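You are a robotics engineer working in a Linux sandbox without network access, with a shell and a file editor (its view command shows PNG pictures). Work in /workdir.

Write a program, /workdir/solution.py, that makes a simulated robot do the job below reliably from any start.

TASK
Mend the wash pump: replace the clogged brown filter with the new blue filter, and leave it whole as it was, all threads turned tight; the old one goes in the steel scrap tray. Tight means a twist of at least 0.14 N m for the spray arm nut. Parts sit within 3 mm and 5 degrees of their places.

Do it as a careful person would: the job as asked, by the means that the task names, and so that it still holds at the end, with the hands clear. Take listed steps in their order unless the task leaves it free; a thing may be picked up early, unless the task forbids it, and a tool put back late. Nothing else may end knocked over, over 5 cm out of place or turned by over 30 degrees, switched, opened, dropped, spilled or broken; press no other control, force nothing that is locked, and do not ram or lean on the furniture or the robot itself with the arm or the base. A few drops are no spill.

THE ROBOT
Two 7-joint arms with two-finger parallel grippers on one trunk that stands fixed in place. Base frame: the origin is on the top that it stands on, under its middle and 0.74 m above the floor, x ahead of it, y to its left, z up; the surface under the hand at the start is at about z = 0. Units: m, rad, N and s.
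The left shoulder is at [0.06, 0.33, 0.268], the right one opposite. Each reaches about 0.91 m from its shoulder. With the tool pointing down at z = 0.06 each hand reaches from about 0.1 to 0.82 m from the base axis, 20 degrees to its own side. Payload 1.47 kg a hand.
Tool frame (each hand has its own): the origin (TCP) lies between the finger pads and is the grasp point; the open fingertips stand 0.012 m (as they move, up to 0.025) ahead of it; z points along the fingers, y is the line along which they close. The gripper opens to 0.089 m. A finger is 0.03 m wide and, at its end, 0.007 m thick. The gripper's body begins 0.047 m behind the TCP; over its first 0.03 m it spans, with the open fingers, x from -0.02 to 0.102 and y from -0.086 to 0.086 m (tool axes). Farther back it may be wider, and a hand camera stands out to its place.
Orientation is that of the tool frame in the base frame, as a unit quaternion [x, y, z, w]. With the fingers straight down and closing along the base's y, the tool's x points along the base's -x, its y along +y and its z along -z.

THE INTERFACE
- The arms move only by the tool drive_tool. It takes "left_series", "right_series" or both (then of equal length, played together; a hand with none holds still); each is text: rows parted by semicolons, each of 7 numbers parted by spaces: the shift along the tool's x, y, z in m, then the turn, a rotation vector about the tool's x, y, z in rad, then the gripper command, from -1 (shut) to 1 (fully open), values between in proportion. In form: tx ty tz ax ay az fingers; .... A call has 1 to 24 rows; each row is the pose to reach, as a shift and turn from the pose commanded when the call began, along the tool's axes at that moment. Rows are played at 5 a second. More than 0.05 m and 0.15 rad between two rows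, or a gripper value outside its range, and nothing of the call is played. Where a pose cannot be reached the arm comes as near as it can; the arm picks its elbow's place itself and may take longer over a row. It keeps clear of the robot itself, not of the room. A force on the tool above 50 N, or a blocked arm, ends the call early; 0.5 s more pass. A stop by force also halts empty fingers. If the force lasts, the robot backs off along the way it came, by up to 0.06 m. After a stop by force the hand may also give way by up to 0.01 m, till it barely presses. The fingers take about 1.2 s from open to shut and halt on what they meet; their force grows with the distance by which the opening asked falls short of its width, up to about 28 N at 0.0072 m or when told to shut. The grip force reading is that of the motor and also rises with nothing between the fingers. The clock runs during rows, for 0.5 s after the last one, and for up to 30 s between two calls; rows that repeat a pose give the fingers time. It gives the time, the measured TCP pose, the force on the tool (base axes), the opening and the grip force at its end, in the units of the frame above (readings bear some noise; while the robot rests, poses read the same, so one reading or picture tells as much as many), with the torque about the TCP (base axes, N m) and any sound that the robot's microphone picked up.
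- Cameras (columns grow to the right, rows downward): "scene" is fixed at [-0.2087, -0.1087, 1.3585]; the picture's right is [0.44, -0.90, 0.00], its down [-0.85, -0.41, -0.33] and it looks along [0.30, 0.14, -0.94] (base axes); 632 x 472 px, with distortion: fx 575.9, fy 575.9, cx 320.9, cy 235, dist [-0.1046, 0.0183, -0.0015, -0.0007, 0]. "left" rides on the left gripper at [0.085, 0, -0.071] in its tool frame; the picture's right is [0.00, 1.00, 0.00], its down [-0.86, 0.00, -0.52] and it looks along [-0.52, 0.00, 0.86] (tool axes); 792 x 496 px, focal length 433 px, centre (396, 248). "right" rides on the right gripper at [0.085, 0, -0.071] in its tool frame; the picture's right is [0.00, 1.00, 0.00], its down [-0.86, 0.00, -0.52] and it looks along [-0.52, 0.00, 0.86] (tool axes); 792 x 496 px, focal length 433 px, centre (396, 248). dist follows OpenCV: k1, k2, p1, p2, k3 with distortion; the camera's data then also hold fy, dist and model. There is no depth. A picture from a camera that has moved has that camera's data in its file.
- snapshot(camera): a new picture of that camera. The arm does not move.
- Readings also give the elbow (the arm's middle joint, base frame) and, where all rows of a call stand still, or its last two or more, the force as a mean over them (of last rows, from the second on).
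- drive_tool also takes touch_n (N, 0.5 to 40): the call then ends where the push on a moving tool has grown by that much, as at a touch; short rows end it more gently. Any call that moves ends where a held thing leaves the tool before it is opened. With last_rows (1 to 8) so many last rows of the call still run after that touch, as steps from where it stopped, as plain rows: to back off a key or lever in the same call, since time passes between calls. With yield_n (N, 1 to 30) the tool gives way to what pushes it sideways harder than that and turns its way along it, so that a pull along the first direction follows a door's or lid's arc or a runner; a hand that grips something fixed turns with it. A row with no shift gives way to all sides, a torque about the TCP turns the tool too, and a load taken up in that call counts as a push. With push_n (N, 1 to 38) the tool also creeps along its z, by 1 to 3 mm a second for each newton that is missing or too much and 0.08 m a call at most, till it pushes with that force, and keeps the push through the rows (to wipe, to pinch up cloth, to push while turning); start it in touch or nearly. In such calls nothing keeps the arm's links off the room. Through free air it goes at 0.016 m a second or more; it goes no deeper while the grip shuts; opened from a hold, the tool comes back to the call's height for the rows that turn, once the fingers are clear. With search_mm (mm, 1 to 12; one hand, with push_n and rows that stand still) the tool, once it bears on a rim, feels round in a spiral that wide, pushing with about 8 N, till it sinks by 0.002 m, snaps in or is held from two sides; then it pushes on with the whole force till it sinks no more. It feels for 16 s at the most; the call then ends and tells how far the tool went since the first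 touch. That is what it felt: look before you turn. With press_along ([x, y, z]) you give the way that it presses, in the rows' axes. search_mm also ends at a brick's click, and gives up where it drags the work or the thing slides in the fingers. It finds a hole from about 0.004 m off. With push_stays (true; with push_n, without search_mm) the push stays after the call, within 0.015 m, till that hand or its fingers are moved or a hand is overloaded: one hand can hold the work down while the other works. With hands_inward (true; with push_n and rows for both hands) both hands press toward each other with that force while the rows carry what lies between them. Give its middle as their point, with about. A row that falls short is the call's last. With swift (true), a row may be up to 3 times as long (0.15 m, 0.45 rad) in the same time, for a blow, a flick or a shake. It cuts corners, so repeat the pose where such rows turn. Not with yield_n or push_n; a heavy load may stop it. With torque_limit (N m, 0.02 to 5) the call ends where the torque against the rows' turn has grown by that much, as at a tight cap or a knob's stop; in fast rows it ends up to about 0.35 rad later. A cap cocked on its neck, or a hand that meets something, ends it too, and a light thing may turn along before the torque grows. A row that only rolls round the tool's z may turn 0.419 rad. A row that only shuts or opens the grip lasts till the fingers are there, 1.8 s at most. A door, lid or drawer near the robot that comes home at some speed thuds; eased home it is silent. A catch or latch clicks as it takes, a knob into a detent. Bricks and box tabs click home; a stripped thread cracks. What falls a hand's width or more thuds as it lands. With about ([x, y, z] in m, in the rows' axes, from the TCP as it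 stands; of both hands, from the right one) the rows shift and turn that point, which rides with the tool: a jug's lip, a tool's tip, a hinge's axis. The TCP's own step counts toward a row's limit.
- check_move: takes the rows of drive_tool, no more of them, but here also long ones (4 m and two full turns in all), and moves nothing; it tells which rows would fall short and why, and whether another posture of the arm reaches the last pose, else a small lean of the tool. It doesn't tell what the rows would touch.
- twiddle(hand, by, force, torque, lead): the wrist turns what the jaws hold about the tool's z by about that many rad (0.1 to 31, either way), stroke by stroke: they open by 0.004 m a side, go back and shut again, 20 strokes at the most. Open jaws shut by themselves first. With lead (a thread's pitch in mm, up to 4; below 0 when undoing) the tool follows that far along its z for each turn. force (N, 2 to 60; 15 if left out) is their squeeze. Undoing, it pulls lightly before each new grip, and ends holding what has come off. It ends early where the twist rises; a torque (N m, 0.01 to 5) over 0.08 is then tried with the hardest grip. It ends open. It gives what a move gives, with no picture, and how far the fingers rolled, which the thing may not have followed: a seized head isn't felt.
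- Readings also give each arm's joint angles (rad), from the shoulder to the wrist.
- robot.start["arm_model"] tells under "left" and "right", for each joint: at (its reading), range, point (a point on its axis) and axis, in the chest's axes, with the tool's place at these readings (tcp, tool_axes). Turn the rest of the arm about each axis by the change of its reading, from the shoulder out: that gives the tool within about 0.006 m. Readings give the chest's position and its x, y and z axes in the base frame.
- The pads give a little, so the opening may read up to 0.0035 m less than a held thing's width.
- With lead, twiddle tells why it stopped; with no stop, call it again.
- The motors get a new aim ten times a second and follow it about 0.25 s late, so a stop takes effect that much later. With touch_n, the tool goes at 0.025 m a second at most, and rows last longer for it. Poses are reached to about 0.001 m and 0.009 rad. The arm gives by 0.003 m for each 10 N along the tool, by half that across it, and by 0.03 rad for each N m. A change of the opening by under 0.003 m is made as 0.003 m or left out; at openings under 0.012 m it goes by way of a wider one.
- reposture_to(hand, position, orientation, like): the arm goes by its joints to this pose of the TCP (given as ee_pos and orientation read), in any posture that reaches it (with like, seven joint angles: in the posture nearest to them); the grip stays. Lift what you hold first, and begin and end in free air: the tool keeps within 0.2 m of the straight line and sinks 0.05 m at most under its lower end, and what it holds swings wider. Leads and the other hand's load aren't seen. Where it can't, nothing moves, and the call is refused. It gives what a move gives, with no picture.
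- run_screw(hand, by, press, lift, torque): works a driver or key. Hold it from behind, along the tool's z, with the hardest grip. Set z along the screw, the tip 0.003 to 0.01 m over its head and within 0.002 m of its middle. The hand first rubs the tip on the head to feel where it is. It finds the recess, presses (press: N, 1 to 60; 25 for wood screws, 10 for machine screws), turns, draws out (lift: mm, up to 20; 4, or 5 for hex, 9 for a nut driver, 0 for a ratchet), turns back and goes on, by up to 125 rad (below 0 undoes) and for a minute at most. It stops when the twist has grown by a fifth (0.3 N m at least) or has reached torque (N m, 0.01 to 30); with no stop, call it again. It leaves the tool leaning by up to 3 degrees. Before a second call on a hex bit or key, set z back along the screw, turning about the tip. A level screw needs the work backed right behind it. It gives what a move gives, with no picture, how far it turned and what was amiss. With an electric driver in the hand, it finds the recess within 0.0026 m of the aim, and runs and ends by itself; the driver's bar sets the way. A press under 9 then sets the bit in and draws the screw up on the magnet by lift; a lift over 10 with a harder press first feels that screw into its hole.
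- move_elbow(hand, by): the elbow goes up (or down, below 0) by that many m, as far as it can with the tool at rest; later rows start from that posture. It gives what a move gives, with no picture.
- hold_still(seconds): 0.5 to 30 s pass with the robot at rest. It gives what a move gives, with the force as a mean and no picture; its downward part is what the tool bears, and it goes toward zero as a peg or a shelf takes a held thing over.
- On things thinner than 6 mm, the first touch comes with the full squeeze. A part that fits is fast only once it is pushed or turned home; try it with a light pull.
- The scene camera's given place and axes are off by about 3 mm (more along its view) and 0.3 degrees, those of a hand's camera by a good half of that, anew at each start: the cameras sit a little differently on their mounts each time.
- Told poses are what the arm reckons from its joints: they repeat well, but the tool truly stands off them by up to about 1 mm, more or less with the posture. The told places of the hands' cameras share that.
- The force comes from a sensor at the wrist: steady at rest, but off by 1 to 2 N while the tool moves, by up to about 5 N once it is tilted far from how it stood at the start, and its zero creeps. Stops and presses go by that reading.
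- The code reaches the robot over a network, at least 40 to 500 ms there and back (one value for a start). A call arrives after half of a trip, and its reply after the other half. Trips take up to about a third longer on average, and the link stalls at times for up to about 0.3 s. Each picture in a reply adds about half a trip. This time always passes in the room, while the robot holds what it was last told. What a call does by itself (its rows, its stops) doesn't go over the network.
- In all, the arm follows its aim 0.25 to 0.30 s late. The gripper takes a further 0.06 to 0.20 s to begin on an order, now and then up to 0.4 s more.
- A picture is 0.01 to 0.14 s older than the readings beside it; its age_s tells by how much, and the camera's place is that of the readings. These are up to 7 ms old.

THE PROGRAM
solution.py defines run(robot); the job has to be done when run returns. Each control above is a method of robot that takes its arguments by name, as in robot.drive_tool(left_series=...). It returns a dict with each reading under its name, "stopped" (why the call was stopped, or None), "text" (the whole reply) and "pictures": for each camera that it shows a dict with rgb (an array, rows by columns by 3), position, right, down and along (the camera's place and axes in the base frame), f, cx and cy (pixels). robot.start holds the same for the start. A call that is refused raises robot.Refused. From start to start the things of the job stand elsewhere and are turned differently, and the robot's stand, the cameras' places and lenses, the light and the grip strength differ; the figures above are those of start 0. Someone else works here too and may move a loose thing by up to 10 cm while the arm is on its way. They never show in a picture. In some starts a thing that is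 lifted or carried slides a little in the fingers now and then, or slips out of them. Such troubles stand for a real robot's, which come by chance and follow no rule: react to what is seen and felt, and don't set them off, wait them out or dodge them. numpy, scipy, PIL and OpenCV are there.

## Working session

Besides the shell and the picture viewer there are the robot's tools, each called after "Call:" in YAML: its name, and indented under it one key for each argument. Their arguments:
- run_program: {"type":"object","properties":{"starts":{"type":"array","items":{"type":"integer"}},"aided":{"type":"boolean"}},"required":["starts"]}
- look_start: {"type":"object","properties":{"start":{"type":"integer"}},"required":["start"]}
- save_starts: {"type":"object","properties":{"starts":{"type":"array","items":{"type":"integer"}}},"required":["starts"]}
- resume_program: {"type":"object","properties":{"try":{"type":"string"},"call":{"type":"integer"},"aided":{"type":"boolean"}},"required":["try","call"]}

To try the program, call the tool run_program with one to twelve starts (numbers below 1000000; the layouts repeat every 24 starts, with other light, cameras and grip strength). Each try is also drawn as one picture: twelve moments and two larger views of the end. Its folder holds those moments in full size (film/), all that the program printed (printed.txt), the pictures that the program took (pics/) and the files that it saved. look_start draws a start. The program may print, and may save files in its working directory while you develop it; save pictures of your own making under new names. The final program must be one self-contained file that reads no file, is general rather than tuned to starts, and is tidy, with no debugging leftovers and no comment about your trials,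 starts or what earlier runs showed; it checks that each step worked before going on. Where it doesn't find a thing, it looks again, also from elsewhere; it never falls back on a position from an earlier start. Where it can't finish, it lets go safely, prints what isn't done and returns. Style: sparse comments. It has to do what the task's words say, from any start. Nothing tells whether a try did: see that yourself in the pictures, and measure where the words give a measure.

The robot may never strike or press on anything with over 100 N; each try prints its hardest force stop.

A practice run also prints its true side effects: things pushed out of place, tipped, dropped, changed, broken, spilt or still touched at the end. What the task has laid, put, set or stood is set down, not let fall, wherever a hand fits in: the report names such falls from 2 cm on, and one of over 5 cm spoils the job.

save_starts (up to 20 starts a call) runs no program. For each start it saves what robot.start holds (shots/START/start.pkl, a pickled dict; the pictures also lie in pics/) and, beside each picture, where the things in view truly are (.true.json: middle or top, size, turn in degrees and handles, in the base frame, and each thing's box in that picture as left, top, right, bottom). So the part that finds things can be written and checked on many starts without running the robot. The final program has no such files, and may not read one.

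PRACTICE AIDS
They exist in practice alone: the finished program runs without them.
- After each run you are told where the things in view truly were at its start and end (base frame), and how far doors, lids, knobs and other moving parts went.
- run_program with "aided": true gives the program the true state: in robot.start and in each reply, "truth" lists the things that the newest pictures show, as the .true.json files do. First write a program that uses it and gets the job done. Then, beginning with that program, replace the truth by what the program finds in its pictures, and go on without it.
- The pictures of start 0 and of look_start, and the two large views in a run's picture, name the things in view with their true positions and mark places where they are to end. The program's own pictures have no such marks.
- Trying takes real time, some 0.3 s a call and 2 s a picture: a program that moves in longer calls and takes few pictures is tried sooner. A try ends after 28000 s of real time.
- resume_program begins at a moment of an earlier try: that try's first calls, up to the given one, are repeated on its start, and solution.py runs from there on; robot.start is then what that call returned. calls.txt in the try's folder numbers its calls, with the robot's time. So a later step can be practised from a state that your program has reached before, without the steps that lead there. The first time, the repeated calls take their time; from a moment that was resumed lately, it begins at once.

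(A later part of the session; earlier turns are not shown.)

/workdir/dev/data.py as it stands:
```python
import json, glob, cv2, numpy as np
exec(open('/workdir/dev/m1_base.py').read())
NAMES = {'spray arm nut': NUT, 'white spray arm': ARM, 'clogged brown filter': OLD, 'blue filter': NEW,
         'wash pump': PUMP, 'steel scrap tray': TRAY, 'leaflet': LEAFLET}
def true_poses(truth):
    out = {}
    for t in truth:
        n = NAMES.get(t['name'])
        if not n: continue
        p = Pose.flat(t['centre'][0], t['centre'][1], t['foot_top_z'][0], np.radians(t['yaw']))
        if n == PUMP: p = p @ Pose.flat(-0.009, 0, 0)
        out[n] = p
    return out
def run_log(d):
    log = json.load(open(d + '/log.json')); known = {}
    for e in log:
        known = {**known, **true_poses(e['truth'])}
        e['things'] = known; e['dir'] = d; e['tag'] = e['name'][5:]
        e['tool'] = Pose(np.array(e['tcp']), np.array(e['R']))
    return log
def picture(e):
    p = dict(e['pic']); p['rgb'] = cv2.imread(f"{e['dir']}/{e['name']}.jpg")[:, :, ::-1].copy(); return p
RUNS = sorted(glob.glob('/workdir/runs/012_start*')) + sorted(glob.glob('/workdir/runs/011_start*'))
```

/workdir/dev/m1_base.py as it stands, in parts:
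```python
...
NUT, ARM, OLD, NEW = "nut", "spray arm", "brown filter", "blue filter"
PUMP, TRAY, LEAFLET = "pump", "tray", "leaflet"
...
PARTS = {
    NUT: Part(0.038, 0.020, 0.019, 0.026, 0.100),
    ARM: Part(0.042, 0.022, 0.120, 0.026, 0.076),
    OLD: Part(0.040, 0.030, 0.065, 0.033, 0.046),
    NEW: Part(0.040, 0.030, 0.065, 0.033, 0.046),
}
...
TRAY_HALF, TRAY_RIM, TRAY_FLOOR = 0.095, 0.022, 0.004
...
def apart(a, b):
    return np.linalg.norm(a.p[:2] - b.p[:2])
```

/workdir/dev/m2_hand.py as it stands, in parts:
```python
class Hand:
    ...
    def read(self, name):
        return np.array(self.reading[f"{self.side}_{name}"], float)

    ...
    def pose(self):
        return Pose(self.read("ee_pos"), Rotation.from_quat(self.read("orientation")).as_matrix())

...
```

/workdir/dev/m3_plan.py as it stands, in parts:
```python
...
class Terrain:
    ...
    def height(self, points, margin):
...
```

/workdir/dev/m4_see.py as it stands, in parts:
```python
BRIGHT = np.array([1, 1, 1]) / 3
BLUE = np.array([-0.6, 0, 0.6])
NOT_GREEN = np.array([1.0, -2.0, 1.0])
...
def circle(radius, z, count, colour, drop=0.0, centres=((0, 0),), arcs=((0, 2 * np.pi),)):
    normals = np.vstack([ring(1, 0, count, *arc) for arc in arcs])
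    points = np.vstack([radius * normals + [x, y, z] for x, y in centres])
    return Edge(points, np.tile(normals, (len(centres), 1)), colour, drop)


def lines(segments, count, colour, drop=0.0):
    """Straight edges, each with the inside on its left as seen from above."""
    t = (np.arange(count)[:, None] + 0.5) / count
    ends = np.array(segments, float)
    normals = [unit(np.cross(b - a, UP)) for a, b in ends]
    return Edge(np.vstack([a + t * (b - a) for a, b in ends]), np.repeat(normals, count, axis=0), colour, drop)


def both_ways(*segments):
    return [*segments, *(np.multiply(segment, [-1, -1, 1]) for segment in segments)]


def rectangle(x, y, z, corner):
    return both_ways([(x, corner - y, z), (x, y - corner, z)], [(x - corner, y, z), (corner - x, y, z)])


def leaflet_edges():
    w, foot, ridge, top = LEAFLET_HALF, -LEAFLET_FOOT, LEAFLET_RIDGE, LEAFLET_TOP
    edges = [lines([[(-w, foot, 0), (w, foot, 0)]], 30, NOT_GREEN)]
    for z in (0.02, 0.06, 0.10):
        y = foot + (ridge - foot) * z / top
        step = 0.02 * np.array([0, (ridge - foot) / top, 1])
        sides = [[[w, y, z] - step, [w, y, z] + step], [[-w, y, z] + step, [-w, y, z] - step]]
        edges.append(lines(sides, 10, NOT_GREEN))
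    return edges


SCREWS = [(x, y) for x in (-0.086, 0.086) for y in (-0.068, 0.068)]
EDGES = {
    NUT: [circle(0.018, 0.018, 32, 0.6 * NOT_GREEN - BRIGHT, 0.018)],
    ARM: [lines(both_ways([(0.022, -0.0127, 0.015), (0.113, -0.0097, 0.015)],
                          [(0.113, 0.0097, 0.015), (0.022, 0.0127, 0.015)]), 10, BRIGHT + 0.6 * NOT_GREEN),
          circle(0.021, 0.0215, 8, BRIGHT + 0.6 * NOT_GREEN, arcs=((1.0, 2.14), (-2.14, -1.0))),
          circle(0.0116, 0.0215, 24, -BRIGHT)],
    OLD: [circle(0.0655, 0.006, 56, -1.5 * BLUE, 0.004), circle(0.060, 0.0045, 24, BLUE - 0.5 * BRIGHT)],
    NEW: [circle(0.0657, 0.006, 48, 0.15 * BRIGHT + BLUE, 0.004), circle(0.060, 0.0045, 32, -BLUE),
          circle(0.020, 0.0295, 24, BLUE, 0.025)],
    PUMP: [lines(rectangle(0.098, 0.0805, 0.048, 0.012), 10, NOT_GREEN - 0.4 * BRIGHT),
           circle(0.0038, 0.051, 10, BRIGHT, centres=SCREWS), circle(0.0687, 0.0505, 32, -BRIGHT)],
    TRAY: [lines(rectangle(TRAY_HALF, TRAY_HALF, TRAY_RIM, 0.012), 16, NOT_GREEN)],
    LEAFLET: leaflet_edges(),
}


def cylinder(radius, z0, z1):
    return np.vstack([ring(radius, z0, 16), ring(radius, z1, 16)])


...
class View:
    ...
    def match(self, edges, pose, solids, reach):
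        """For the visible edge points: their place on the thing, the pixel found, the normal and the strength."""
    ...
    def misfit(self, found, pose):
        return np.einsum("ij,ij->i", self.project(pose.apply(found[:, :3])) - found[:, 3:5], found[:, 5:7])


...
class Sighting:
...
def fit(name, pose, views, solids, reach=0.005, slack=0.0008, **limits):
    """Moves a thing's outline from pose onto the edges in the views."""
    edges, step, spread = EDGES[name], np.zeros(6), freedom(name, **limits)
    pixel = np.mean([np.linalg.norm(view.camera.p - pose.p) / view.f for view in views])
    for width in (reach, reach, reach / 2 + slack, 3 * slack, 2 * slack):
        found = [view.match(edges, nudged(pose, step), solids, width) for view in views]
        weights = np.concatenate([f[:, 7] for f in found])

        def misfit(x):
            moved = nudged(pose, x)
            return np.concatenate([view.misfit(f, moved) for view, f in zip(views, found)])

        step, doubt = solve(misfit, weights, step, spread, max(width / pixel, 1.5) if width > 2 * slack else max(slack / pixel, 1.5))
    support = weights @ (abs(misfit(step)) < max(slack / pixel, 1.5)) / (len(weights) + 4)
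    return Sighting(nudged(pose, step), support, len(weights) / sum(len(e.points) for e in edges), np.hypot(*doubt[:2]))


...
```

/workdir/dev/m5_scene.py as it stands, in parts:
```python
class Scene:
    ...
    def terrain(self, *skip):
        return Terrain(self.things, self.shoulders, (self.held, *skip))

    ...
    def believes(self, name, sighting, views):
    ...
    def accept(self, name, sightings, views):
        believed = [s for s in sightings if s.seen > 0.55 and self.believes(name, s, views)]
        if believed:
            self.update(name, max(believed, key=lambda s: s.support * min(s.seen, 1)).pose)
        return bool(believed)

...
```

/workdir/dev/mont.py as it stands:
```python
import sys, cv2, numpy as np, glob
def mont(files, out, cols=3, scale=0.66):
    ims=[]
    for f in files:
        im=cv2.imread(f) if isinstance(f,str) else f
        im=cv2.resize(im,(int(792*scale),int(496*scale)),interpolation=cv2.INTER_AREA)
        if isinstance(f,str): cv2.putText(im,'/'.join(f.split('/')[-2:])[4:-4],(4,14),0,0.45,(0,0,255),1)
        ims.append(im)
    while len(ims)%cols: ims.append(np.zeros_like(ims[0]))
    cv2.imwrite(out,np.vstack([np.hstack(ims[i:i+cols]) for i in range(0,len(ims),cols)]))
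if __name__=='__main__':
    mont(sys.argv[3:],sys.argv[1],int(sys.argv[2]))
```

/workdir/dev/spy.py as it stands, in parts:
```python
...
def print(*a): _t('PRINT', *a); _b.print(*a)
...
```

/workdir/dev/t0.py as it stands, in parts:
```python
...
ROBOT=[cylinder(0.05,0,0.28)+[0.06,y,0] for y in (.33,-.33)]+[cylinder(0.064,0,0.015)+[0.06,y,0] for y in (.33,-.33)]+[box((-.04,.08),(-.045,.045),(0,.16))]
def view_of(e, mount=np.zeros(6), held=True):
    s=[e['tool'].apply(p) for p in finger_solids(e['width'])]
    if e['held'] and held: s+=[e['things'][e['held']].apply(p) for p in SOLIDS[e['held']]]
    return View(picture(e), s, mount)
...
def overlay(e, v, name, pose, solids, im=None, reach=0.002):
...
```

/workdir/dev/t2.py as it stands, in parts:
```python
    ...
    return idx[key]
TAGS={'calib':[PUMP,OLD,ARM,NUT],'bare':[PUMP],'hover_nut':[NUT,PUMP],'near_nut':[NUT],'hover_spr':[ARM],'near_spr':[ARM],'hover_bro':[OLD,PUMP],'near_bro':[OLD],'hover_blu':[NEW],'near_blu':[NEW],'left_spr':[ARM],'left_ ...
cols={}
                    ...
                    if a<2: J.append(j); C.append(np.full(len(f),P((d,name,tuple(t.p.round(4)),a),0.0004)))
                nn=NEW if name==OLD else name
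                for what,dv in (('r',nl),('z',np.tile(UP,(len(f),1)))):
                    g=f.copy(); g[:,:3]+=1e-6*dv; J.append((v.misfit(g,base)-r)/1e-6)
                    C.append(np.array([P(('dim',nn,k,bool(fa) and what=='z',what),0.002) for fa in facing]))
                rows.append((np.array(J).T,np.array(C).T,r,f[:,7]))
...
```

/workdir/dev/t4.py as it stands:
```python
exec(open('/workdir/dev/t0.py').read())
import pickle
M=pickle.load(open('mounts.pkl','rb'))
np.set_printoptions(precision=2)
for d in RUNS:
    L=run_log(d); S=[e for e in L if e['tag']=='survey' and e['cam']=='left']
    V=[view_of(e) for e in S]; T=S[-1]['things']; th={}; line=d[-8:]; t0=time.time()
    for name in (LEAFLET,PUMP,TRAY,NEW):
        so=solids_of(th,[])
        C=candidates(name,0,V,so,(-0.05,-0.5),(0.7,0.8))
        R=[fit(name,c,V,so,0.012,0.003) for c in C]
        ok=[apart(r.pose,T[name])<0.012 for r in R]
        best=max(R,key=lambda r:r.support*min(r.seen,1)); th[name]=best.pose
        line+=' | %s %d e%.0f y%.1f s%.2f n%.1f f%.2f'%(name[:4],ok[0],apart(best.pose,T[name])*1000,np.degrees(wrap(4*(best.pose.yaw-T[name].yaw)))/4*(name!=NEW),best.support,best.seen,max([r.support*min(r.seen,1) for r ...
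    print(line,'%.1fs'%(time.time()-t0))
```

```bash
cd /workdir/runs/013_start9; wc -l /workdir/dev/m*.py; grep -v -E "look d|NO " trace.txt | cut -c1-150 | sed 's/  */ /g' | awk 'NR<28 || NR>40' | head -130
```

```text
  112 /workdir/dev/m1_base.py
  110 /workdir/dev/m2_hand.py
  122 /workdir/dev/m3_plan.py
  272 /workdir/dev/m4_see.py
  114 /workdir/dev/m5_scene.py
  453 /workdir/dev/m6_job.py
   12 /workdir/dev/mont.py
 1195 total
 14 25.6 yes leaflet sup 0.38 seen 2.61 doubt 0.30 [ 0.468 0.1511 -0. ] err [-2. -1.9 -0. ] yaw -0.4 tilt 0.0/0
 14 25.6 yes pump sup 0.64 seen 3.24 doubt 0.19 [0.1716 0.1525 0. ] err [1.6 2.5 0. ] yaw 0.2 tilt 0.0/0
 14 25.6 yes tray sup 0.76 seen 1.62 doubt 0.26 [ 0.2037 -0.1579 -0. ] err [ 3.7 2.1 -0. ] yaw -89.7 tilt 0.0/0
 14 25.6 yes tray sup 0.50 seen 1.75 doubt 0.49 [ 0.1647 0.1657 -0. ] err [-35.3 325.7 -0. ] yaw -89.7 tilt 0.0/0
 14 25.6 yes tray sup 0.50 seen 1.77 doubt 0.48 [ 0.1647 0.1655 -0. ] err [-35.3 325.5 -0. ] yaw -89.7 tilt 0.0/0
 14 25.6 yes blue filter sup 0.70 seen 3.62 doubt 0.19 [0.1774 0.5006 0. ] err [-0.6 2.6 0. ] yaw 0.0 tilt 0.0/0
 26 53.1 mount [ 1.8 -0.6 0.4 0.7 2.1 0.5]
 26 53.1 yes pump sup 0.87 seen 0.74 doubt 0.18 [0.1703 0.1489 0. ] err [ 0.3 -1.1 0. ] yaw -0.2 tilt 0.0/0
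 26 53.1 yes pump sup 0.81 seen 0.75 doubt 0.16 [0.1702 0.1481 0. ] err [ 0.2 -1.9 0. ] yaw -0.3 tilt 0.0/0
 26 53.1 yes pump sup 0.85 seen 0.72 doubt 0.15 [0.1703 0.1494 0. ] err [ 0.3 -0.6 0. ] yaw -0.2 tilt 0.0/0
 26 53.1 yes pump sup 0.86 seen 0.71 doubt 0.15 [0.1699 0.1488 0. ] err [-0.1 -1.2 0. ] yaw -0.3 tilt 0.0/0
 26 53.1 yes pump sup 0.81 seen 2.93 doubt 0.08 [0.1702 0.1488 0. ] err [ 0.2 -1.2 0. ] yaw -0.2 tilt 0.0/0
 29 59.8 yes pump sup 0.87 seen 0.74 doubt 0.16 [0.1705 0.1487 0. ] err [ 0.5 -1.3 0. ] yaw -0.2 tilt 0.0/0
 31 62.2 yes pump sup 0.86 seen 0.71 doubt 0.14 [0.1705 0.1491 0. ] err [ 0.5 -0.9 0. ] yaw -0.2 tilt 0.0/0
 33 65.8 yes pump sup 0.76 seen 0.55 doubt 0.13 [0.1703 0.1493 0. ] err [ 0.3 -0.7 0. ] yaw -0.2 tilt 0.0/0
 35 70.7 turn -2.09 0.1006 [-1.4 3.6 0.6] [-0.04 0.09 -0.01] 
 39 77.8 yes pump sup 0.77 seen 0.60 doubt 0.12 [0.1702 0.1488 0. ] err [ 0.2 -1.2 0. ] yaw -0.1 tilt 0.0/0
 42 85.3 turn -4.2 0.1018 [-2.5 4.2 2.3] [-0.02 -0.02 -0.01] 
 46 91.8 yes pump sup 0.71 seen 0.62 doubt 0.12 [0.1702 0.1488 0. ] err [ 0.2 -1.2 0. ] yaw -0.1 tilt 0.0/0
 49 98.9 turn -4.2 0.1029 [-3.5 1.1 1.3] [-0.18 0.14 -0.02] 
 53 105.4 yes pump sup 0.73 seen 0.62 doubt 0.12 [0.1702 0.1488 0. ] err [ 0.2 -1.2 0. ] yaw -0.1 tilt 0.0/0
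 57 114.4 turn -4.2 0.1041 [-1.4 3.9 1.6] [-0.13 -0.02 -0.02] 
 61 121.1 yes pump sup 0.69 seen 0.63 doubt 0.12 [0.17 0.149 0. ] err [ 0. -1. 0.] yaw -0.1 tilt 0.0/0
 63 127.2 turn -4.2 0.1053 [-2.3 3.4 1.4] [-0.04 0.06 -0.02] 
 67 133.8 yes pump sup 0.72 seen 0.64 doubt 0.12 [0.1701 0.1489 0. ] err [ 0.1 -1.1 0. ] yaw -0.2 tilt 0.0/0
 69 139.6 turn -4.2 0.1064 [-2.7 5.1 1.6] [-0.11 -0.02 -0.02] 
 73 146.2 yes pump sup 0.75 seen 0.63 doubt 0.12 [0.1702 0.1487 0. ] err [ 0.2 -1.3 0. ] yaw -0.1 tilt 0.0/0
 118 227.6 yes spray arm sup 0.93 seen 0.82 doubt 0.17 [0.1703 0.1486 0.076 ] err [ 0.3 -1.4 0. ] yaw -0.1 tilt 0.0/0
 121 231.2 yes pump sup 0.91 seen 0.45 doubt 0.15 [0.1699 0.1491 0. ] err [-0.1 -0.9 0. ] yaw -0.2 tilt 0.0/0
 121 231.2 yes spray arm sup 0.93 seen 0.85 doubt 0.14 [0.1702 0.1486 0.076 ] err [ 0.2 -1.4 0. ] yaw -0.1 tilt 0.0/0
 123 235.0 yes pump sup 0.89 seen 0.38 doubt 0.12 [0.1703 0.1491 0. ] err [ 0.3 -0.9 0. ] yaw -0.4 tilt 0.0/0
 123 235.0 yes spray arm sup 0.91 seen 0.70 doubt 0.12 [0.1705 0.1485 0.076 ] err [ 0.5 -1.5 0. ] yaw -0.1 tilt 0.0/0
 126 241.4 grip spray arm [-0.4 -0.8 26.7] [0.1707 0.1494 0.1277] err [ 0.7 -0.6 -0.3] yaw -0.1 tilt 0.5/0
 126 241.4 parking spray arm [0.33 0.47 0. ] -135
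 130 252.4 grip spray arm [-1.5 0.8 27.1] [0.3306 0.4698 0.0251] err [-0.4 -0.2 0.1] yaw -0.1 tilt 0.7/1
 132 257.1 lower spray arm -0.8 [-0.3 0.8 0.6]
 135 260.4 yes spray arm sup 0.95 seen 0.90 doubt 0.14 [ 0.3308 0.4702 -0. ] err [ 0.8 0.2 -0. ] yaw -0.1 tilt 0.0/0
 138 267.7 yes pump sup 0.83 seen 0.85 doubt 0.12 [0.1701 0.1494 0. ] err [ 0.1 -0.6 0. ] yaw -0.2 tilt 0.0/0
 138 267.7 yes brown filter sup 0.91 seen 1.00 doubt 0.11 [0.17 0.1491 0.046 ] err [-0. -0.9 0. ] yaw -0.0 tilt 0.0/0
 140 269.9 yes pump sup 0.84 seen 0.76 doubt 0.11 [0.1703 0.1494 0. ] err [ 0.3 -0.6 0. ] yaw -0.2 tilt 0.0/0
 140 269.9 yes brown filter sup 0.90 seen 0.81 doubt 0.10 [0.1702 0.149 0.046 ] err [ 0.2 -1. 0. ] yaw -0.0 tilt 0.0/0
 144 276.3 yes pump sup 0.81 seen 0.48 doubt 0.09 [0.1703 0.1493 0. ] err [ 0.3 -0.7 0. ] yaw 0.1 tilt 0.0/0
 144 276.3 yes brown filter sup 0.80 seen 0.74 doubt 0.08 [0.1702 0.1493 0.046 ] err [ 0.2 -0.7 0. ] yaw -0.0 tilt 0.0/0
 147 284.1 grip brown filter [-0.5 -0. 34.3] [0.1711 0.15 0.1261] err [ 0.1 -0. -1.9] yaw -0.0 tilt 0.4/0
 150 289.9 grip brown filter [-1.1 -0.8 33.8] [ 0.2045 -0.1571 0.0425] err [ 1.5 -0.1 -1.5] yaw -0.0 tilt 0.3/0
 150 289.9 yes tray sup 0.50 seen 0.53 doubt 0.18 [ 0.201 -0.1605 -0. ] err [ 1. -0.5 -0. ] yaw 89.8 tilt 0.0/0
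 155 298.7 lower brown filter -1.4 [0.1 0.2 0.4]
 158 302.0 yes brown filter sup 0.77 seen 1.00 doubt 0.12 [ 0.2006 -0.1612 0.0016] err [ 2.6 -0.2 -2.4] yaw -0.0 tilt 0.0/0
 162 313.3 yes blue filter sup 0.61 seen 1.00 doubt 0.13 [ 0.1785 0.4972 -0. ] err [ 0.5 -0.8 -0. ] yaw 0.0 tilt 0.0/0
 167 319.2 yes blue filter sup 0.57 seen 0.96 doubt 0.10 [ 0.1782 0.4969 -0. ] err [ 0.2 -1.1 -0. ] yaw 0.0 tilt 0.0/0
 171 325.5 yes blue filter sup 0.48 seen 0.86 doubt 0.09 [ 0.178 0.4969 -0. ] err [ 0. -1.1 -0. ] yaw 0.0 tilt 0.0/0
 174 330.7 grip blue filter [ 2.7 0.7 36.4] [0.1785 0.4962 0.0279] err [-0.5 -1.8 -2.1] yaw 0.0 tilt 0.4/0
 177 337.2 grip blue filter [ 4. -0.7 36. ] [0.1712 0.149 0.1284] err [ 0.2 0. -0.6] yaw 0.0 tilt 0.2/0
 177 337.2 yes pump sup 0.75 seen 0.29 doubt 0.17 [0.1707 0.1496 0. ] err [ 0.7 -0.4 0. ] yaw -0.4 tilt 0.0/0
 182 347.8 lower blue filter -1.5 [-0.2 0.4 0.6]
 185 351.1 yes pump sup 0.83 seen 0.82 doubt 0.12 [0.1702 0.1495 0. ] err [ 0.2 -0.5 0. ] yaw -0.2 tilt 0.0/0
 185 351.1 yes blue filter sup 0.94 seen 0.94 doubt 0.11 [0.1706 0.1491 0.0449] err [-0.4 0.1 -1.1] yaw 0.0 tilt 0.0/0
 189 359.4 yes spray arm sup 0.95 seen 0.90 doubt 0.14 [ 0.3308 0.47 -0. ] err [ 0.8 -0. -0. ] yaw -0.1 tilt 0.0/0
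 194 365.2 yes spray arm sup 0.95 seen 0.90 doubt 0.12 [ 0.331 0.4701 -0. ] err [ 1. 0.1 -0. ] yaw -0.1 tilt 0.0/0
 199 372.7 yes spray arm sup 0.94 seen 0.78 doubt 0.10 [ 0.3308 0.4701 -0. ] err [ 0.8 0.1 -0. ] yaw -0.1 tilt 0.0/0
 202 378.2 grip spray arm [-1.9 0.9 26.9] [0.3305 0.4687 0.0283] err [-0.5 -1.3 0.3] yaw -0.0 tilt 0.5/0
 206 388.6 grip spray arm [-0.7 -0.8 26.5] [0.1719 0.1486 0.1274] err [-0.1 -0.4 -0.6] yaw 0.3 tilt 0.6/0
 206 388.6 yes pump sup 0.87 seen 0.38 doubt 0.19 [0.1698 0.1491 0. ] err [-0.2 -0.9 0. ] yaw -0.1 tilt 0.0/0
 211 398.0 lower spray arm -0.5 [0. 0.4 0.5]
 214 401.3 yes pump sup 0.92 seen 0.49 doubt 0.16 [0.1699 0.149 0. ] err [-0.1 -1. 0. ] yaw -0.2 tilt 0.0/0
 214 401.3 yes spray arm sup 0.89 seen 0.82 doubt 0.34 [0.1699 0.1478 0.076 ] err [-0.1 -1.2 -0. ] yaw 0.4 tilt 0.0/0
 217 406.4 yes nut sup 0.75 seen 1.00 doubt 0.22 [0.3011 0.018 0. ] err [1.1 0. 0. ] yaw 0.0 tilt 0.0/0
 219 408.6 yes nut sup 0.80 seen 1.00 doubt 0.18 [0.3015 0.0179 0. ] err [ 1.5 -0.1 0. ] yaw 0.0 tilt 0.0/0
 221 412.2 yes nut sup 0.67 seen 1.00 doubt 0.16 [0.3017 0.0185 0. ] err [1.7 0.5 0. ] yaw 0.0 tilt 0.0/0
 224 418.1 grip nut [ 0. -0. 26.6] [0.3012 0.0177 0.0306] err [ 1.2 -0.3 0.6] yaw 0.0 tilt 0.1/0
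 227 422.9 grip nut [ 0. -0. 26.1] [0.1693 0.1485 0.1278] err [ 0.3 -1.5 0.8] yaw 0.0 tilt 0.4/0
 227 422.9 yes pump sup 0.78 seen 0.56 doubt 0.14 [0.1703 0.1493 0. ] err [ 0.3 -0.7 0. ] yaw -0.1 tilt 0.0/0
 232 430.8 lower nut 0.2 [ 0.6 -0.4 0.4]
 233 433.2 turn 2.1 0.1094 [-6.5 -0.1 2.9] [0.08 0.22 0. ] 
 236 438.6 yes pump sup 0.77 seen 0.52 doubt 0.14 [0.1702 0.1489 0. ] err [ 0.2 -2.1 0. ] yaw -0.0 tilt 0.0/0
 238 444.4 turn 4.2 0.1082 [-4.4 0.3 0.3] [0.02 0.09 0.03] 
 241 449.6 yes pump sup 0.84 seen 0.53 doubt 0.14 [0.1703 0.1485 0. ] err [ 0.3 -2.5 0. ] yaw -0.1 tilt 0.0/0
 246 459.2 turn 4.2 0.1071 [1.6 7.4 0.7] [ 0.04 -0.11 -0.01] 
 249 464.2 yes pump sup 0.73 seen 0.52 doubt 0.14 [0.1703 0.1487 0. ] err [ 0.3 -2.3 0. ] yaw -0.0 tilt 0.0/0
 252 472.0 turn 4.2 0.1059 [-0.1 4.2 0.3] [-0.28 -0.02 0.03] 
 255 476.8 yes pump sup 0.83 seen 0.53 doubt 0.14 [0.1701 0.1489 0. ] err [ 0.1 -2.1 0. ] yaw -0.1 tilt 0.0/0
 260 486.4 turn 4.2 0.1047 [3.6 5.4 0.1] [-0.24 -0.14 0.02] 
 263 491.7 yes pump sup 0.78 seen 0.53 doubt 0.14 [0.1701 0.1487 0. ] err [ 0.1 -2.3 0. ] yaw -0.0 tilt 0.0/0
 268 501.8 turn 4.21 0.1036 [ 5.7 4.7 -0.2] [ 0.05 -0.14 -0.02] 
 271 507.1 yes pump sup 0.82 seen 0.52 doubt 0.13 [0.1702 0.149 0. ] err [ 0.2 -2. 0. ] yaw -0.2 tilt 0.0/0
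 274 514.1 turn 4.19 0.1024 [-3.9 1.3 0.3] [-0.09 0.07 0.04] 
 277 519.5 yes pump sup 0.84 seen 0.53 doubt 0.13 [0.1701 0.1487 0. ] err [ 0.1 -2.3 0. ] yaw -0.1 tilt 0.0/0
 282 529.3 turn 4.2 0.1012 [-0.5 5.2 -0.1] [-0.14 0.04 0.03] 
 285 534.3 yes pump sup 0.84 seen 0.53 doubt 0.13 [0.1703 0.1488 0. ] err [ 0.3 -2.2 0. ] yaw -0.1 tilt 0.0/0
 288 541.5 turn 4.2 0.1 [-0.3 4.6 0.5] [0. 0.07 0.03] 
 291 546.8 yes pump sup 0.81 seen 0.52 doubt 0.13 [0.1701 0.1486 0. ] err [ 0.1 -2.4 0. ] yaw -0.0 tilt 0.0/0
 294 553.4 turn 4.2 0.1 [ 3.7 -0.9 0.1] [-0.02 0.09 -0.11] stopped in row 7 (left hand): the torque grew by the amount asked; the
 303 564.7 tight True [-0.09 0.09 0.25]
 308 573.1 yes brown filter sup 0.77 seen 1.00 doubt 0.18 [ 0.2004 -0.1609 -0.0001] err [ 2.4 0.1 -4.1] yaw -0.0 tilt 0.0/0
 314 584.2 yes pump sup 0.88 seen 1.45 doubt 0.12 [0.1704 0.149 0. ] err [ 0.4 -2. 0. ] yaw -0.2 tilt 0.0/0
 314 584.2 yes blue filter sup 0.96 seen 1.35 doubt 0.11 [0.1709 0.1487 0.045 ] err [-0.1 -1.3 -1. ] yaw 0.0 tilt 0.0/0
 314 584.2 PRINT The pump has its new filter, the nut is tight and the old filter is in the tray.
```

View /workdir/runs/013_start9/film.png

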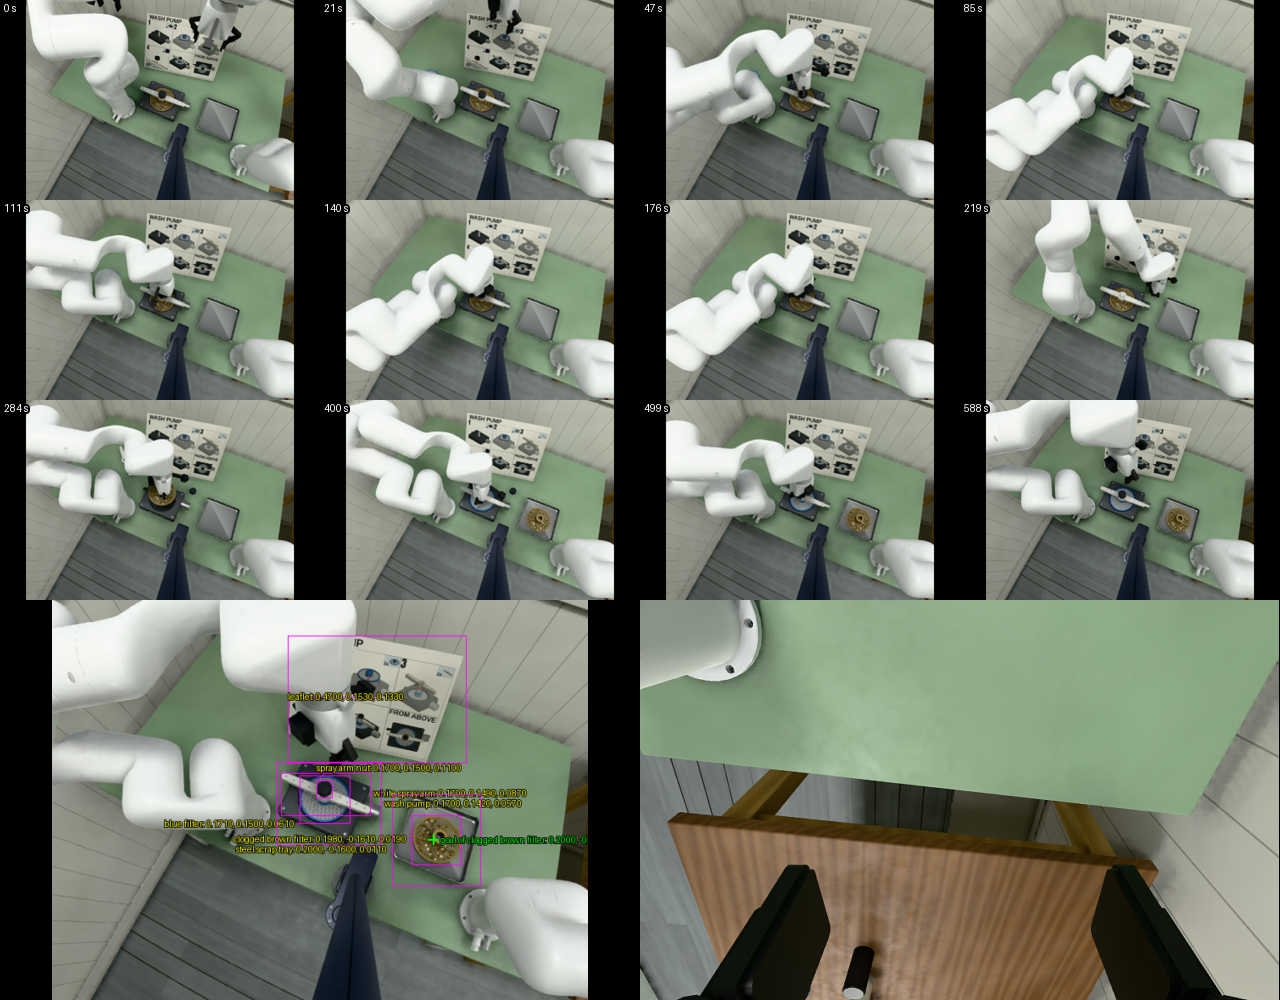

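```bash
cd /workdir/dev; cat > t6.py <<'E'
exec(open('/workdir/dev/t0.py').read())
from mont import mont
L=run_log('/workdir/runs/013_start9'); m=np.array(L[-1]['mount']); ims=[]
V=[view_of(e,m) for e in L[:4]]; T=L[3]['things']
s=fit(LEAFLET,T[LEAFLET],V,ROBOT,0.01,0.003); print(s.support,s.pose.p-T[LEAFLET].p)
for e,v in zip(L[:4],V): ims.append(overlay(e,v,LEAFLET,s.pose,ROBOT,reach=0.006))
for e in L:
    if 'still_there' in e['name'] and apart(e['tool'],e['things'][NEW])<0.02 and e['things'][NEW].p[2]<.01:
        v=view_of(e,m); s=fit(NEW,e['things'][NEW],[v],[]); ims.append(overlay(e,v,NEW,s.pose,[]))
        for ed in EDGES[NEW]:
            f=v.match([ed],s.pose,[],0.002); print(e['name'],np.round(v.misfit(f,s.pose)[::2],1))
mont(ims[:4]+ims[5:7],'/tmp/a.png',3,0.8)
E
python t6.py
```

```text
0.5500369572467255 [ 0. -0.  0.]
d035_take-approach-still_there [2.3 2.1 2.2 2.  0.6 0.4 0.8 0.7 1.  1.2 1.  2.3 2.5 2.8 2.8 2.9 2.9 3.  2.7 2.5 2.6 2.5 2.3 2.3]
d035_take-approach-still_there [1.2 0.9 0.  0.2 0.7 0.4 0.  0.2 0.9 1.7 1.4 1.6 1.3 1.3 1.4 1.3]
d035_take-approach-still_there [ 0.6  2.  -0.8 -1.  -1.2 -0.2  1.3  1.   1.7  1.7  2.   1.7]
d036_take-approach-still_there [2.9 2.8 2.7 2.5 0.8 0.9 1.3 0.2 1.  1.2 1.3 2.9 3.  3.6 3.8 3.7 3.6 3.6 3.1 3.1 3.  2.8]
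d036_take-approach-still_there [ 1.4  1.1 -0.3  0.5 -0.1  0.5 -0.2  0.2  1.   1.9  2.   2.   2.   2.   1.8]
d036_take-approach-still_there [ 1.5  1.5 -1.5 -2.5 -1.9 -2.   1.4  1.9  2.7  2.7  2.5  2.2]
d037_take-approach-still_there [ 3.9  4.   4.1  3.8  2.2  2.8 -0.4 -1.  -0.5  1.1  2.7  3.7  4.2  4.8  5.   4.2  4.   3.5  3.8  3.7]
d037_take-approach-still_there [ 2.1  1.9  0.5  1.1  0.3  0.7 -0.1 -0.   1.4  2.3  2.4  1.3  2.4]
d037_take-approach-still_there [ 3.2  2.2 -1.9 -2.8 -3.5 -3.4  2.   3.   3.2 -5.1 -5.3  3.5]
```

View /tmp/a.png

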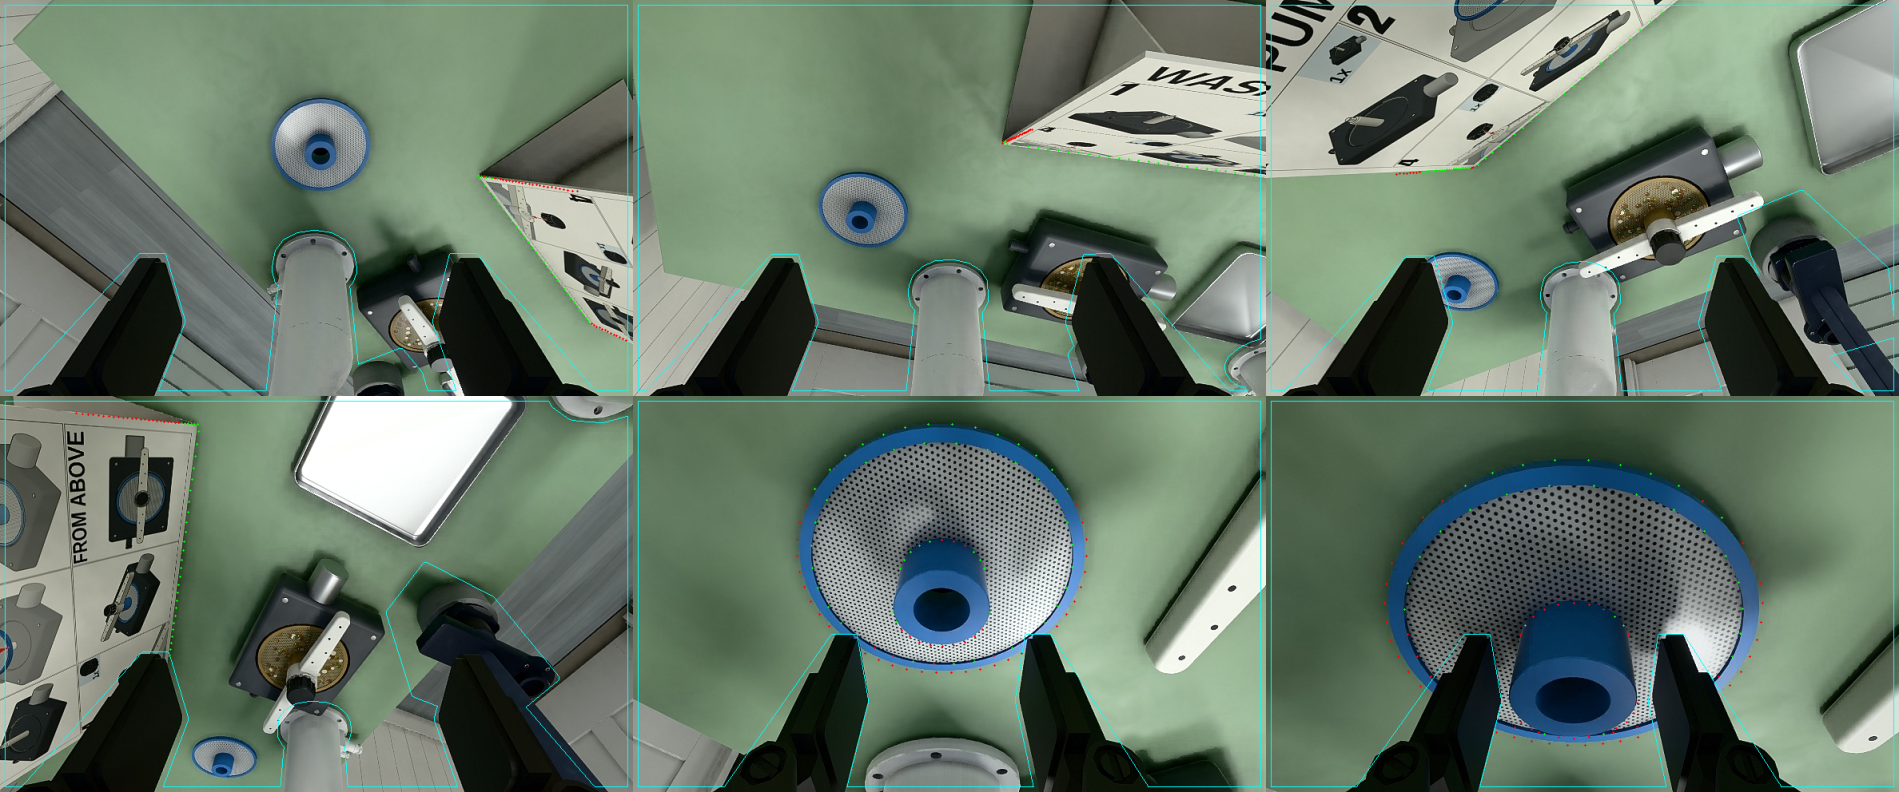

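```bash
cd /workdir/dev; sed -i "s/,'left_bro':\[TRAY\],'survey':\[TRAY,PUMP,NEW\]}/,'at_blu':[NEW],'at_spr':[ARM],'at_bro':[OLD,PUMP],'stroke':[PUMP],'at_nut':[PUMP],'left_bro':[OLD]}/; s/nn=NEW if name==OLD else name/nn=name/; s/what),0.002) for fa/what),0.0001 if (nn,k,what)==(PUMP,1,'z') else 0.002) for fa/" t2.py; python t2.py | grep -v start; cat >> t0.py <<'E'
E
```

```text
median px 0.39477835447563425
('blue filter', 0, False, 'r') 0.1
('blue filter', 0, False, 'z') -1.41
('blue filter', 0, True, 'z') -2.67
('blue filter', 1, False, 'r') 0.43
('blue filter', 1, False, 'z') -0.89
('blue filter', 2, False, 'r') -0.26
('blue filter', 2, False, 'z') -0.7
('blue filter', 2, True, 'z') -2.02
('brown filter', 0, False, 'r') 0.8
('brown filter', 0, False, 'z') -0.74
('brown filter', 0, True, 'z') 0.96
('brown filter', 1, False, 'r') 0.45
('brown filter', 1, False, 'z') 0.0
('nut', 0, False, 'r') 0.49
('nut', 0, False, 'z') -1.97
('nut', 0, True, 'z') -2.45
('pump', 0, False, 'r') 0.88
('pump', 0, False, 'z') -1.32
('pump', 1, False, 'r') -0.01
('pump', 1, False, 'z') 0.04
('pump', 2, False, 'r') 0.42
('pump', 2, False, 'z') -0.16
('spray arm', 0, False, 'r') 0.24
('spray arm', 0, False, 'z') -1.09
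('spray arm', 1, False, 'r') 0.28
('spray arm', 1, False, 'z') -1.0
('spray arm', 2, False, 'r') 0.12
('spray arm', 2, False, 'z') -0.64
```

```bash
cd /workdir/dev; python - <<'E'
s=open('m4_see.py').read()
a=s.index('EDGES = {'); b=s.index('def cylinder(')
s=s[:a]+'''EDGES = {
    NUT: [circle(0.0185, 0.016, 32, 0.6 * NOT_GREEN - BRIGHT, 0.0175)],
    ARM: [lines(both_ways([(0.022, -0.0129, 0.014), (0.113, -0.0099, 0.014)],
                          [(0.113, 0.0099, 0.014), (0.022, 0.0129, 0.014)]), 10, BRIGHT + 0.6 * NOT_GREEN),
          circle(0.0212, 0.0207, 8, BRIGHT + 0.6 * NOT_GREEN, arcs=((1.0, 2.14), (-2.14, -1.0))),
          circle(0.0117, 0.021, 24, -BRIGHT)],
    OLD: [circle(0.0659, 0.005, 56, -1.5 * BLUE, 0.004), circle(0.0604, 0.0045, 24, BLUE - 0.5 * BRIGHT)],
    NEW: [circle(0.0656, 0.0047, 48, 0.15 * BRIGHT + BLUE, 0.005), circle(0.0604, 0.0037, 32, -BLUE),
          circle(0.0198, 0.029, 24, BLUE, 0.0265)],
    PUMP: [lines(rectangle(0.0988, 0.0813, 0.047, 0.012), 10, NOT_GREEN - 0.4 * BRIGHT),
           circle(0.0038, 0.051, 10, BRIGHT, centres=SCREWS), circle(0.069, 0.0503, 32, -BRIGHT)],
    TRAY: [lines(rectangle(TRAY_HALF, TRAY_HALF, TRAY_RIM, 0.012), 16, NOT_GREEN)],
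    LEAFLET: leaflet_edges(),
}


'''+s[b:]
s=s.replace("edges.append(lines(sides, 10, NOT_GREEN))","edges.append(lines(sides, 10, NOT_GREEN + 0.5 * BRIGHT))")
s=s.replace("support = weights @ (abs(misfit(step)) < max(slack / pixel, 1.5))","support = weights @ (abs(misfit(step)) < 1.4 * max(slack / pixel, 1.5))")
open('m4_see.py','w').write(s)
s=open('m5_scene.py').read()
s=s.replace('''        believed = [s for s in sightings if s.seen > 0.55 and self.believes(name, s, views)]
''','''        others = self.terrain(name, *PARTS)
        believed = [s for s in sightings if s.seen > 0.55 and self.believes(name, s, views)
                    and others.height(s.pose.p, -0.015) < s.pose.p[2] + 0.03]
''')
open('m5_scene.py','w').write(s)
E
python t3.py | sed 's/  */ /g' | cut -c1-120 | grep -E "near|hover|stroke|over|left"; python t5.py | sed 's/  */ /g' | grep -E "over|absent"; python t4.py | cut -c1-140
```

```text
blue filter hover_blu 0 n=19 mean [ 0.07 -0.09] sd [0.84 0.57] max 1.9 yaw 2.2 sup [0.94 0.96] seen 0.86 doubt 0.11
blue filter left_blu 1 n=14 mean [-0.07 -0.28] sd [0.82 0.69] max 2.2 yaw 2.9 sup [0.62 0.72] seen 0.79 doubt 0.13
blue filter near_blu 0 n=19 mean [-0.25 -0.03] sd [0.88 0.52] max 2.2 yaw 3.2 sup [0.92 0.96] seen 0.42 doubt 0.10
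brown filter hover_bro 1 n=15 mean [0.16 0.18] sd [0.86 0.81] max 1.8 yaw 2.5 sup [0.53 0.79] seen 1.00 doubt 0.17
brown filter left_bro 0 n=15 mean [ 0.23 -0.55] sd [0.96 1.08] max 2.5 yaw 3.4 sup [0.73 0.88] seen 1.00 doubt 0.17
brown filter near_bro 1 n=15 mean [0.09 0.07] sd [0.84 0.68] max 1.8 yaw 2.1 sup [0.57 0.87] seen 0.79 doubt 0.14
nut hover_nut 0 n=14 mean [-0.38 -0.04] sd [1. 0.93] max 2.4 yaw 3.0 sup [0.69 0.83] seen 1.00 doubt 0.25
nut hover_nut 1 n=16 mean [ 0.47 -0.15] sd [1.12 0.68] max 3.5 yaw 2.5 sup [0.56 0.75] seen 1.00 doubt 0.25
nut left_nut 0 n=16 mean [-0.3 0.05] sd [0.96 0.93] max 2.5 yaw 3.1 sup [0.7 0.84] seen 1.00 doubt 0.23
nut near_nut 0 n=14 mean [-1.18 0.01] sd [0.95 0.86] max 3.1 yaw 2.0 sup [0.67 0.86] seen 1.00 doubt 0.20
nut near_nut 1 n=16 mean [-0.31 -0.26] sd [1.04 0.65] max 2.6 yaw 2.0 sup [0.61 0.83] seen 1.00 doubt 0.20
pump hover_bro 0 n=15 mean [-0.04 -0.16] sd [0.92 0.83] max 2.4 yaw 0.3 sup [0.88 0.9 ] seen 0.83 doubt 0.13
pump hover_nut 0 n=30 mean [-0.76 -0. ] sd [1.55 1.06] max 4.3 yaw 6.4 sup [0.07 0.88] seen 0.12 doubt 1.59
pump left_blu 0 n=14 mean [-0.26 -0.18] sd [0.9 0.74] max 2.5 yaw 0.4 sup [0.83 0.9 ] seen 0.74 doubt 0.16
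pump near_nut 0 n=30 mean [-0.76 0.33] sd [1.94 1.88] max 6.7 yaw 9.3 sup [0. 0.87] seen 0.05 doubt 28.28
pump over_blu 0 n=14 mean [ 0.3 -0.07] sd [0.95 0.76] max 2.0 yaw 0.6 sup [0.65 0.78] seen 0.22 doubt 0.19
pump over_nut 0 n=15 mean [ 0.08 -0.11] sd [0.96 0.82] max 2.4 yaw 0.3 sup [0.83 0.88] seen 0.53 doubt 0.14
pump over_spr 0 n=14 mean [0.11 0.01] sd [0.98 0.71] max 2.2 yaw 0.4 sup [0.88 0.9 ] seen 0.34 doubt 0.21
pump stroke 0 n=90 mean [-0.3 -0. ] sd [0.88 0.97] max 2.6 yaw 0.5 sup [0.57 0.87] seen 0.50 doubt 0.17
spray arm hover_spr 0 n=15 mean [-0.12 -0.25] sd [0.81 1.02] max 2.2 yaw 0.5 sup [0.91 0.95] seen 0.90 doubt 0.18
spray arm hover_spr 1 n=19 mean [ 0.05 -0.04] sd [0.8 0.82] max 2.3 yaw 0.3 sup [0.83 0.93] seen 0.81 doubt 0.18
spray arm left_spr 0 n=15 mean [-0.19 -0.25] sd [0.81 1.02] max 2.3 yaw 0.6 sup [0.92 0.95] seen 0.90 doubt 0.17
spray arm left_spr 1 n=14 mean [-0.11 -0.12] sd [1.01 0.83] max 2.5 yaw 0.6 sup [0.75 0.89] seen 0.81 doubt 0.25
spray arm near_spr 0 n=15 mean [-0.11 -0.15] sd [1.32 0.91] max 3.8 yaw 1.4 sup [0.61 0.94] seen 0.36 doubt 0.89
spray arm near_spr 1 n=19 mean [-0.16 -0.04] sd [0.86 0.8 ] max 2.4 yaw 0.4 sup [0.81 0.93] seen 0.81 doubt 0.16
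tray left_bro 0 n=15 mean [ 0.6 -0.24] sd [0.82 0.96] max 2.3 yaw 0.4 sup [0.56 0.91] seen 0.62 doubt 0.25
tray over_bro 0 n=15 mean [ 0.82 -0.15] sd [0.89 0.88] max 2.4 yaw 0.4 sup [0.57 0.88] seen 0.48 doubt 0.19
1 ['_start4d056_hover_nutpump']
start11 d035_over_spr slid [-0.28 -0.03 -4. ] err [ 0.23 0.95 -4.04] sup 0.90
_start6 d061_over_nut slid [ 0.79 -0.63 -3.81] err [ 0.56 -1.09 -2.99] sup 0.87
_start6 d062_over_nut slid [ 0.79 -0.13 -3.91] err [ 0.81 -0.15 -2.87] sup 0.88
_start8 d050_over_bro slid [ 0.41 0.18 -10.8 ] err [-1.22 0.53 -0.95] sup 0.91
_start8 d059_over_blu slid [ 0.93 0.3 -10. ] err [-1.35 0.93 -2.77] sup 0.87
blue filter over n=14 mean [-0.04 -0.01 -1.25] sd [1. 0.75 0.6 ] tilt [0.33 1.39] sup [0.81 0.88] seen 0.80 doubt 0.09
brown filter over n=15 mean [ 0.08 0.04 -0.84] sd [0.99 0.88 0.41] tilt [0.48 1.28] sup [0.86 0.9 ] seen 0.81 doubt 0.12
nut over n=31 mean [ 0.27 0.03 -2.56] sd [0.9 0.74 0.53] tilt [2.34 4.02] sup [0.44 0.63] seen 0.84 doubt 0.62
spray arm over n=30 mean [-0.55 -0.03 -1.01] sd [1.02 0.94 0.77] tilt [0.49 1.71] sup [0.79 0.88] seen 0.64 doubt 0.33
absent ('blue filter', 'bare') [0. 0.01]
absent ('blue filter', 'calib') [0.31 0.64]
absent ('blue filter', 'hover_bro') [0.37 0.62]
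absent ('brown filter', 'bare') [0. 0.05]
absent ('brown filter', 'left_blu') [0.19 0.63]
absent ('brown filter', 'left_spr') [0.13 0.36]
absent ('nut', 'bare') [0.14 0.17]
absent ('nut', 'hover_bro') [0.38 0.44]
absent ('nut', 'left_blu') [0.23 0.59]
absent ('nut', 'left_spr') [0.19 0.37]
absent ('spray arm', 'bare') [0.12 0.17]
absent ('spray arm', 'hover_bro') [0.29 0.38]
absent ('spray arm', 'left_blu') [0.3 0.45]
2_start1 | leaf 1 e2 y-0.3 s0.79 n2.9 f0.33 | pump 1 e1 y-0.0 s0.77 n3.3 f0.28 | tray 1 e1 y-0.2 s0.83 n1.6 f0.49 | blue 1 e1 y-0.0 s0.98 n3
_start10 | leaf 0 e225 y-19.6 s0.63 n0.6 f0.37 | pump 1 e3 y0.1 s0.72 n3.2 f0.31 | tray 1 e1 y-0.1 s0.93 n1.6 f0.48 | blue 1 e3 y-0.0 s0.77 
_start11 | leaf 1 e1 y-0.3 s0.84 n2.4 f0.33 | pump 1 e1 y0.1 s0.78 n3.2 f0.31 | tray 1 e1 y0.1 s0.88 n1.6 f0.50 | blue 1 e1 y-0.0 s0.98 n3.2
_start12 | leaf 1 e3 y0.2 s0.70 n2.3 f0.31 | pump 1 e3 y-0.1 s0.76 n3.2 f0.32 | tray 1 e5 y-0.1 s0.92 n1.5 f0.54 | blue 1 e2 y-0.0 s0.99 n4.
_start13 | leaf 0 e3 y0.5 s0.85 n2.2 f0.32 | pump 1 e0 y-0.0 s0.75 n3.3 f0.26 | tray 1 e1 y-0.3 s0.86 n1.6 f0.49 | blue 1 e2 y0.0 s0.99 n3.1
2_start2 | leaf 1 e2 y0.4 s0.89 n2.7 f0.37 | pump 1 e2 y-0.2 s0.82 n3.3 f0.33 | tray 1 e3 y0.1 s0.90 n1.5 f0.44 | blue 1 e1 y-0.0 s0.98 n3.2
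2_start3 | leaf 1 e5 y0.1 s0.69 n2.8 f0.16 | pump 1 e4 y-0.1 s0.74 n3.3 f0.19 | tray 1 e5 y-0.2 s0.67 n1.6 f0.53 | blue 1 e4 y0.0 s0.98 n3.9
2_start4 | leaf 1 e5 y-0.5 s0.70 n2.6 f0.33 | pump 1 e3 y0.0 s0.79 n3.3 f0.35 | tray 1 e5 y0.4 s0.86 n1.5 f0.48 | blue 1 e3 y-0.0 s0.94 n3.4
2_start5 | leaf 1 e2 y0.5 s0.75 n2.4 f0.16 | pump 1 e4 y-0.1 s0.74 n3.2 f0.27 | tray 1 e5 y0.1 s0.61 n1.6 f0.46 | blue 1 e2 y0.0 s0.98 n3.8 
2_start6 | leaf 1 e2 y0.7 s0.86 n3.2 f0.20 | pump 1 e1 y0.2 s0.82 n3.2 f0.34 | tray 1 e4 y0.3 s0.89 n1.6 f0.31 | blue 1 e1 y-0.0 s0.99 n3.9 
2_start7 | leaf 0 e181 y-23.9 s0.62 n0.5 f0.31 | pump 1 e2 y-0.1 s0.74 n3.3 f0.33 | tray 1 e2 y-0.0 s0.92 n1.5 f0.45 | blue 1 e2 y0.0 s0.89 
2_start9 | leaf 0 e4 y0.8 s0.52 n2.3 f0.30 | pump 1 e3 y0.2 s0.74 n3.3 f0.26 | tray 1 e5 y0.1 s0.90 n1.6 f0.59 | blue 1 e3 y-0.0 s0.93 n3.7 
1_start1 | leaf 1 e2 y-0.2 s0.78 n2.9 f0.33 | pump 1 e1 y-0.1 s0.75 n3.2 f0.27 | tray 1 e2 y-0.1 s0.82 n1.5 f0.42 | blue 1 e1 y-0.0 s0.98 n3
_start16 | leaf 1 e1 y-0.2 s0.73 n2.3 f0.32 | pump 1 e2 y-0.1 s0.75 n3.3 f0.43 | tray 1 e3 y-0.3 s0.74 n1.5 f0.55 | blue 1 e2 y0.0 s0.98 n3.
_start22 | leaf 0 e1 y-0.5 s0.63 n2.9 f0.29 | pump 1 e4 y-0.2 s0.75 n3.3 f0.11 | tray 1 e6 y0.1 s0.59 n1.6 f0.55 | blue 1 e5 y-0.0 s0.95 n3.
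1_start8 | leaf 1 e5 y-0.6 s0.76 n2.4 f0.54 | pump 1 e3 y-0.4 s0.80 n3.3 f0.37 | tray 1 e3 y-0.3 s0.83 n1.5 f0.36 | blue 1 e2 y0.0 s0.99 n4.
```

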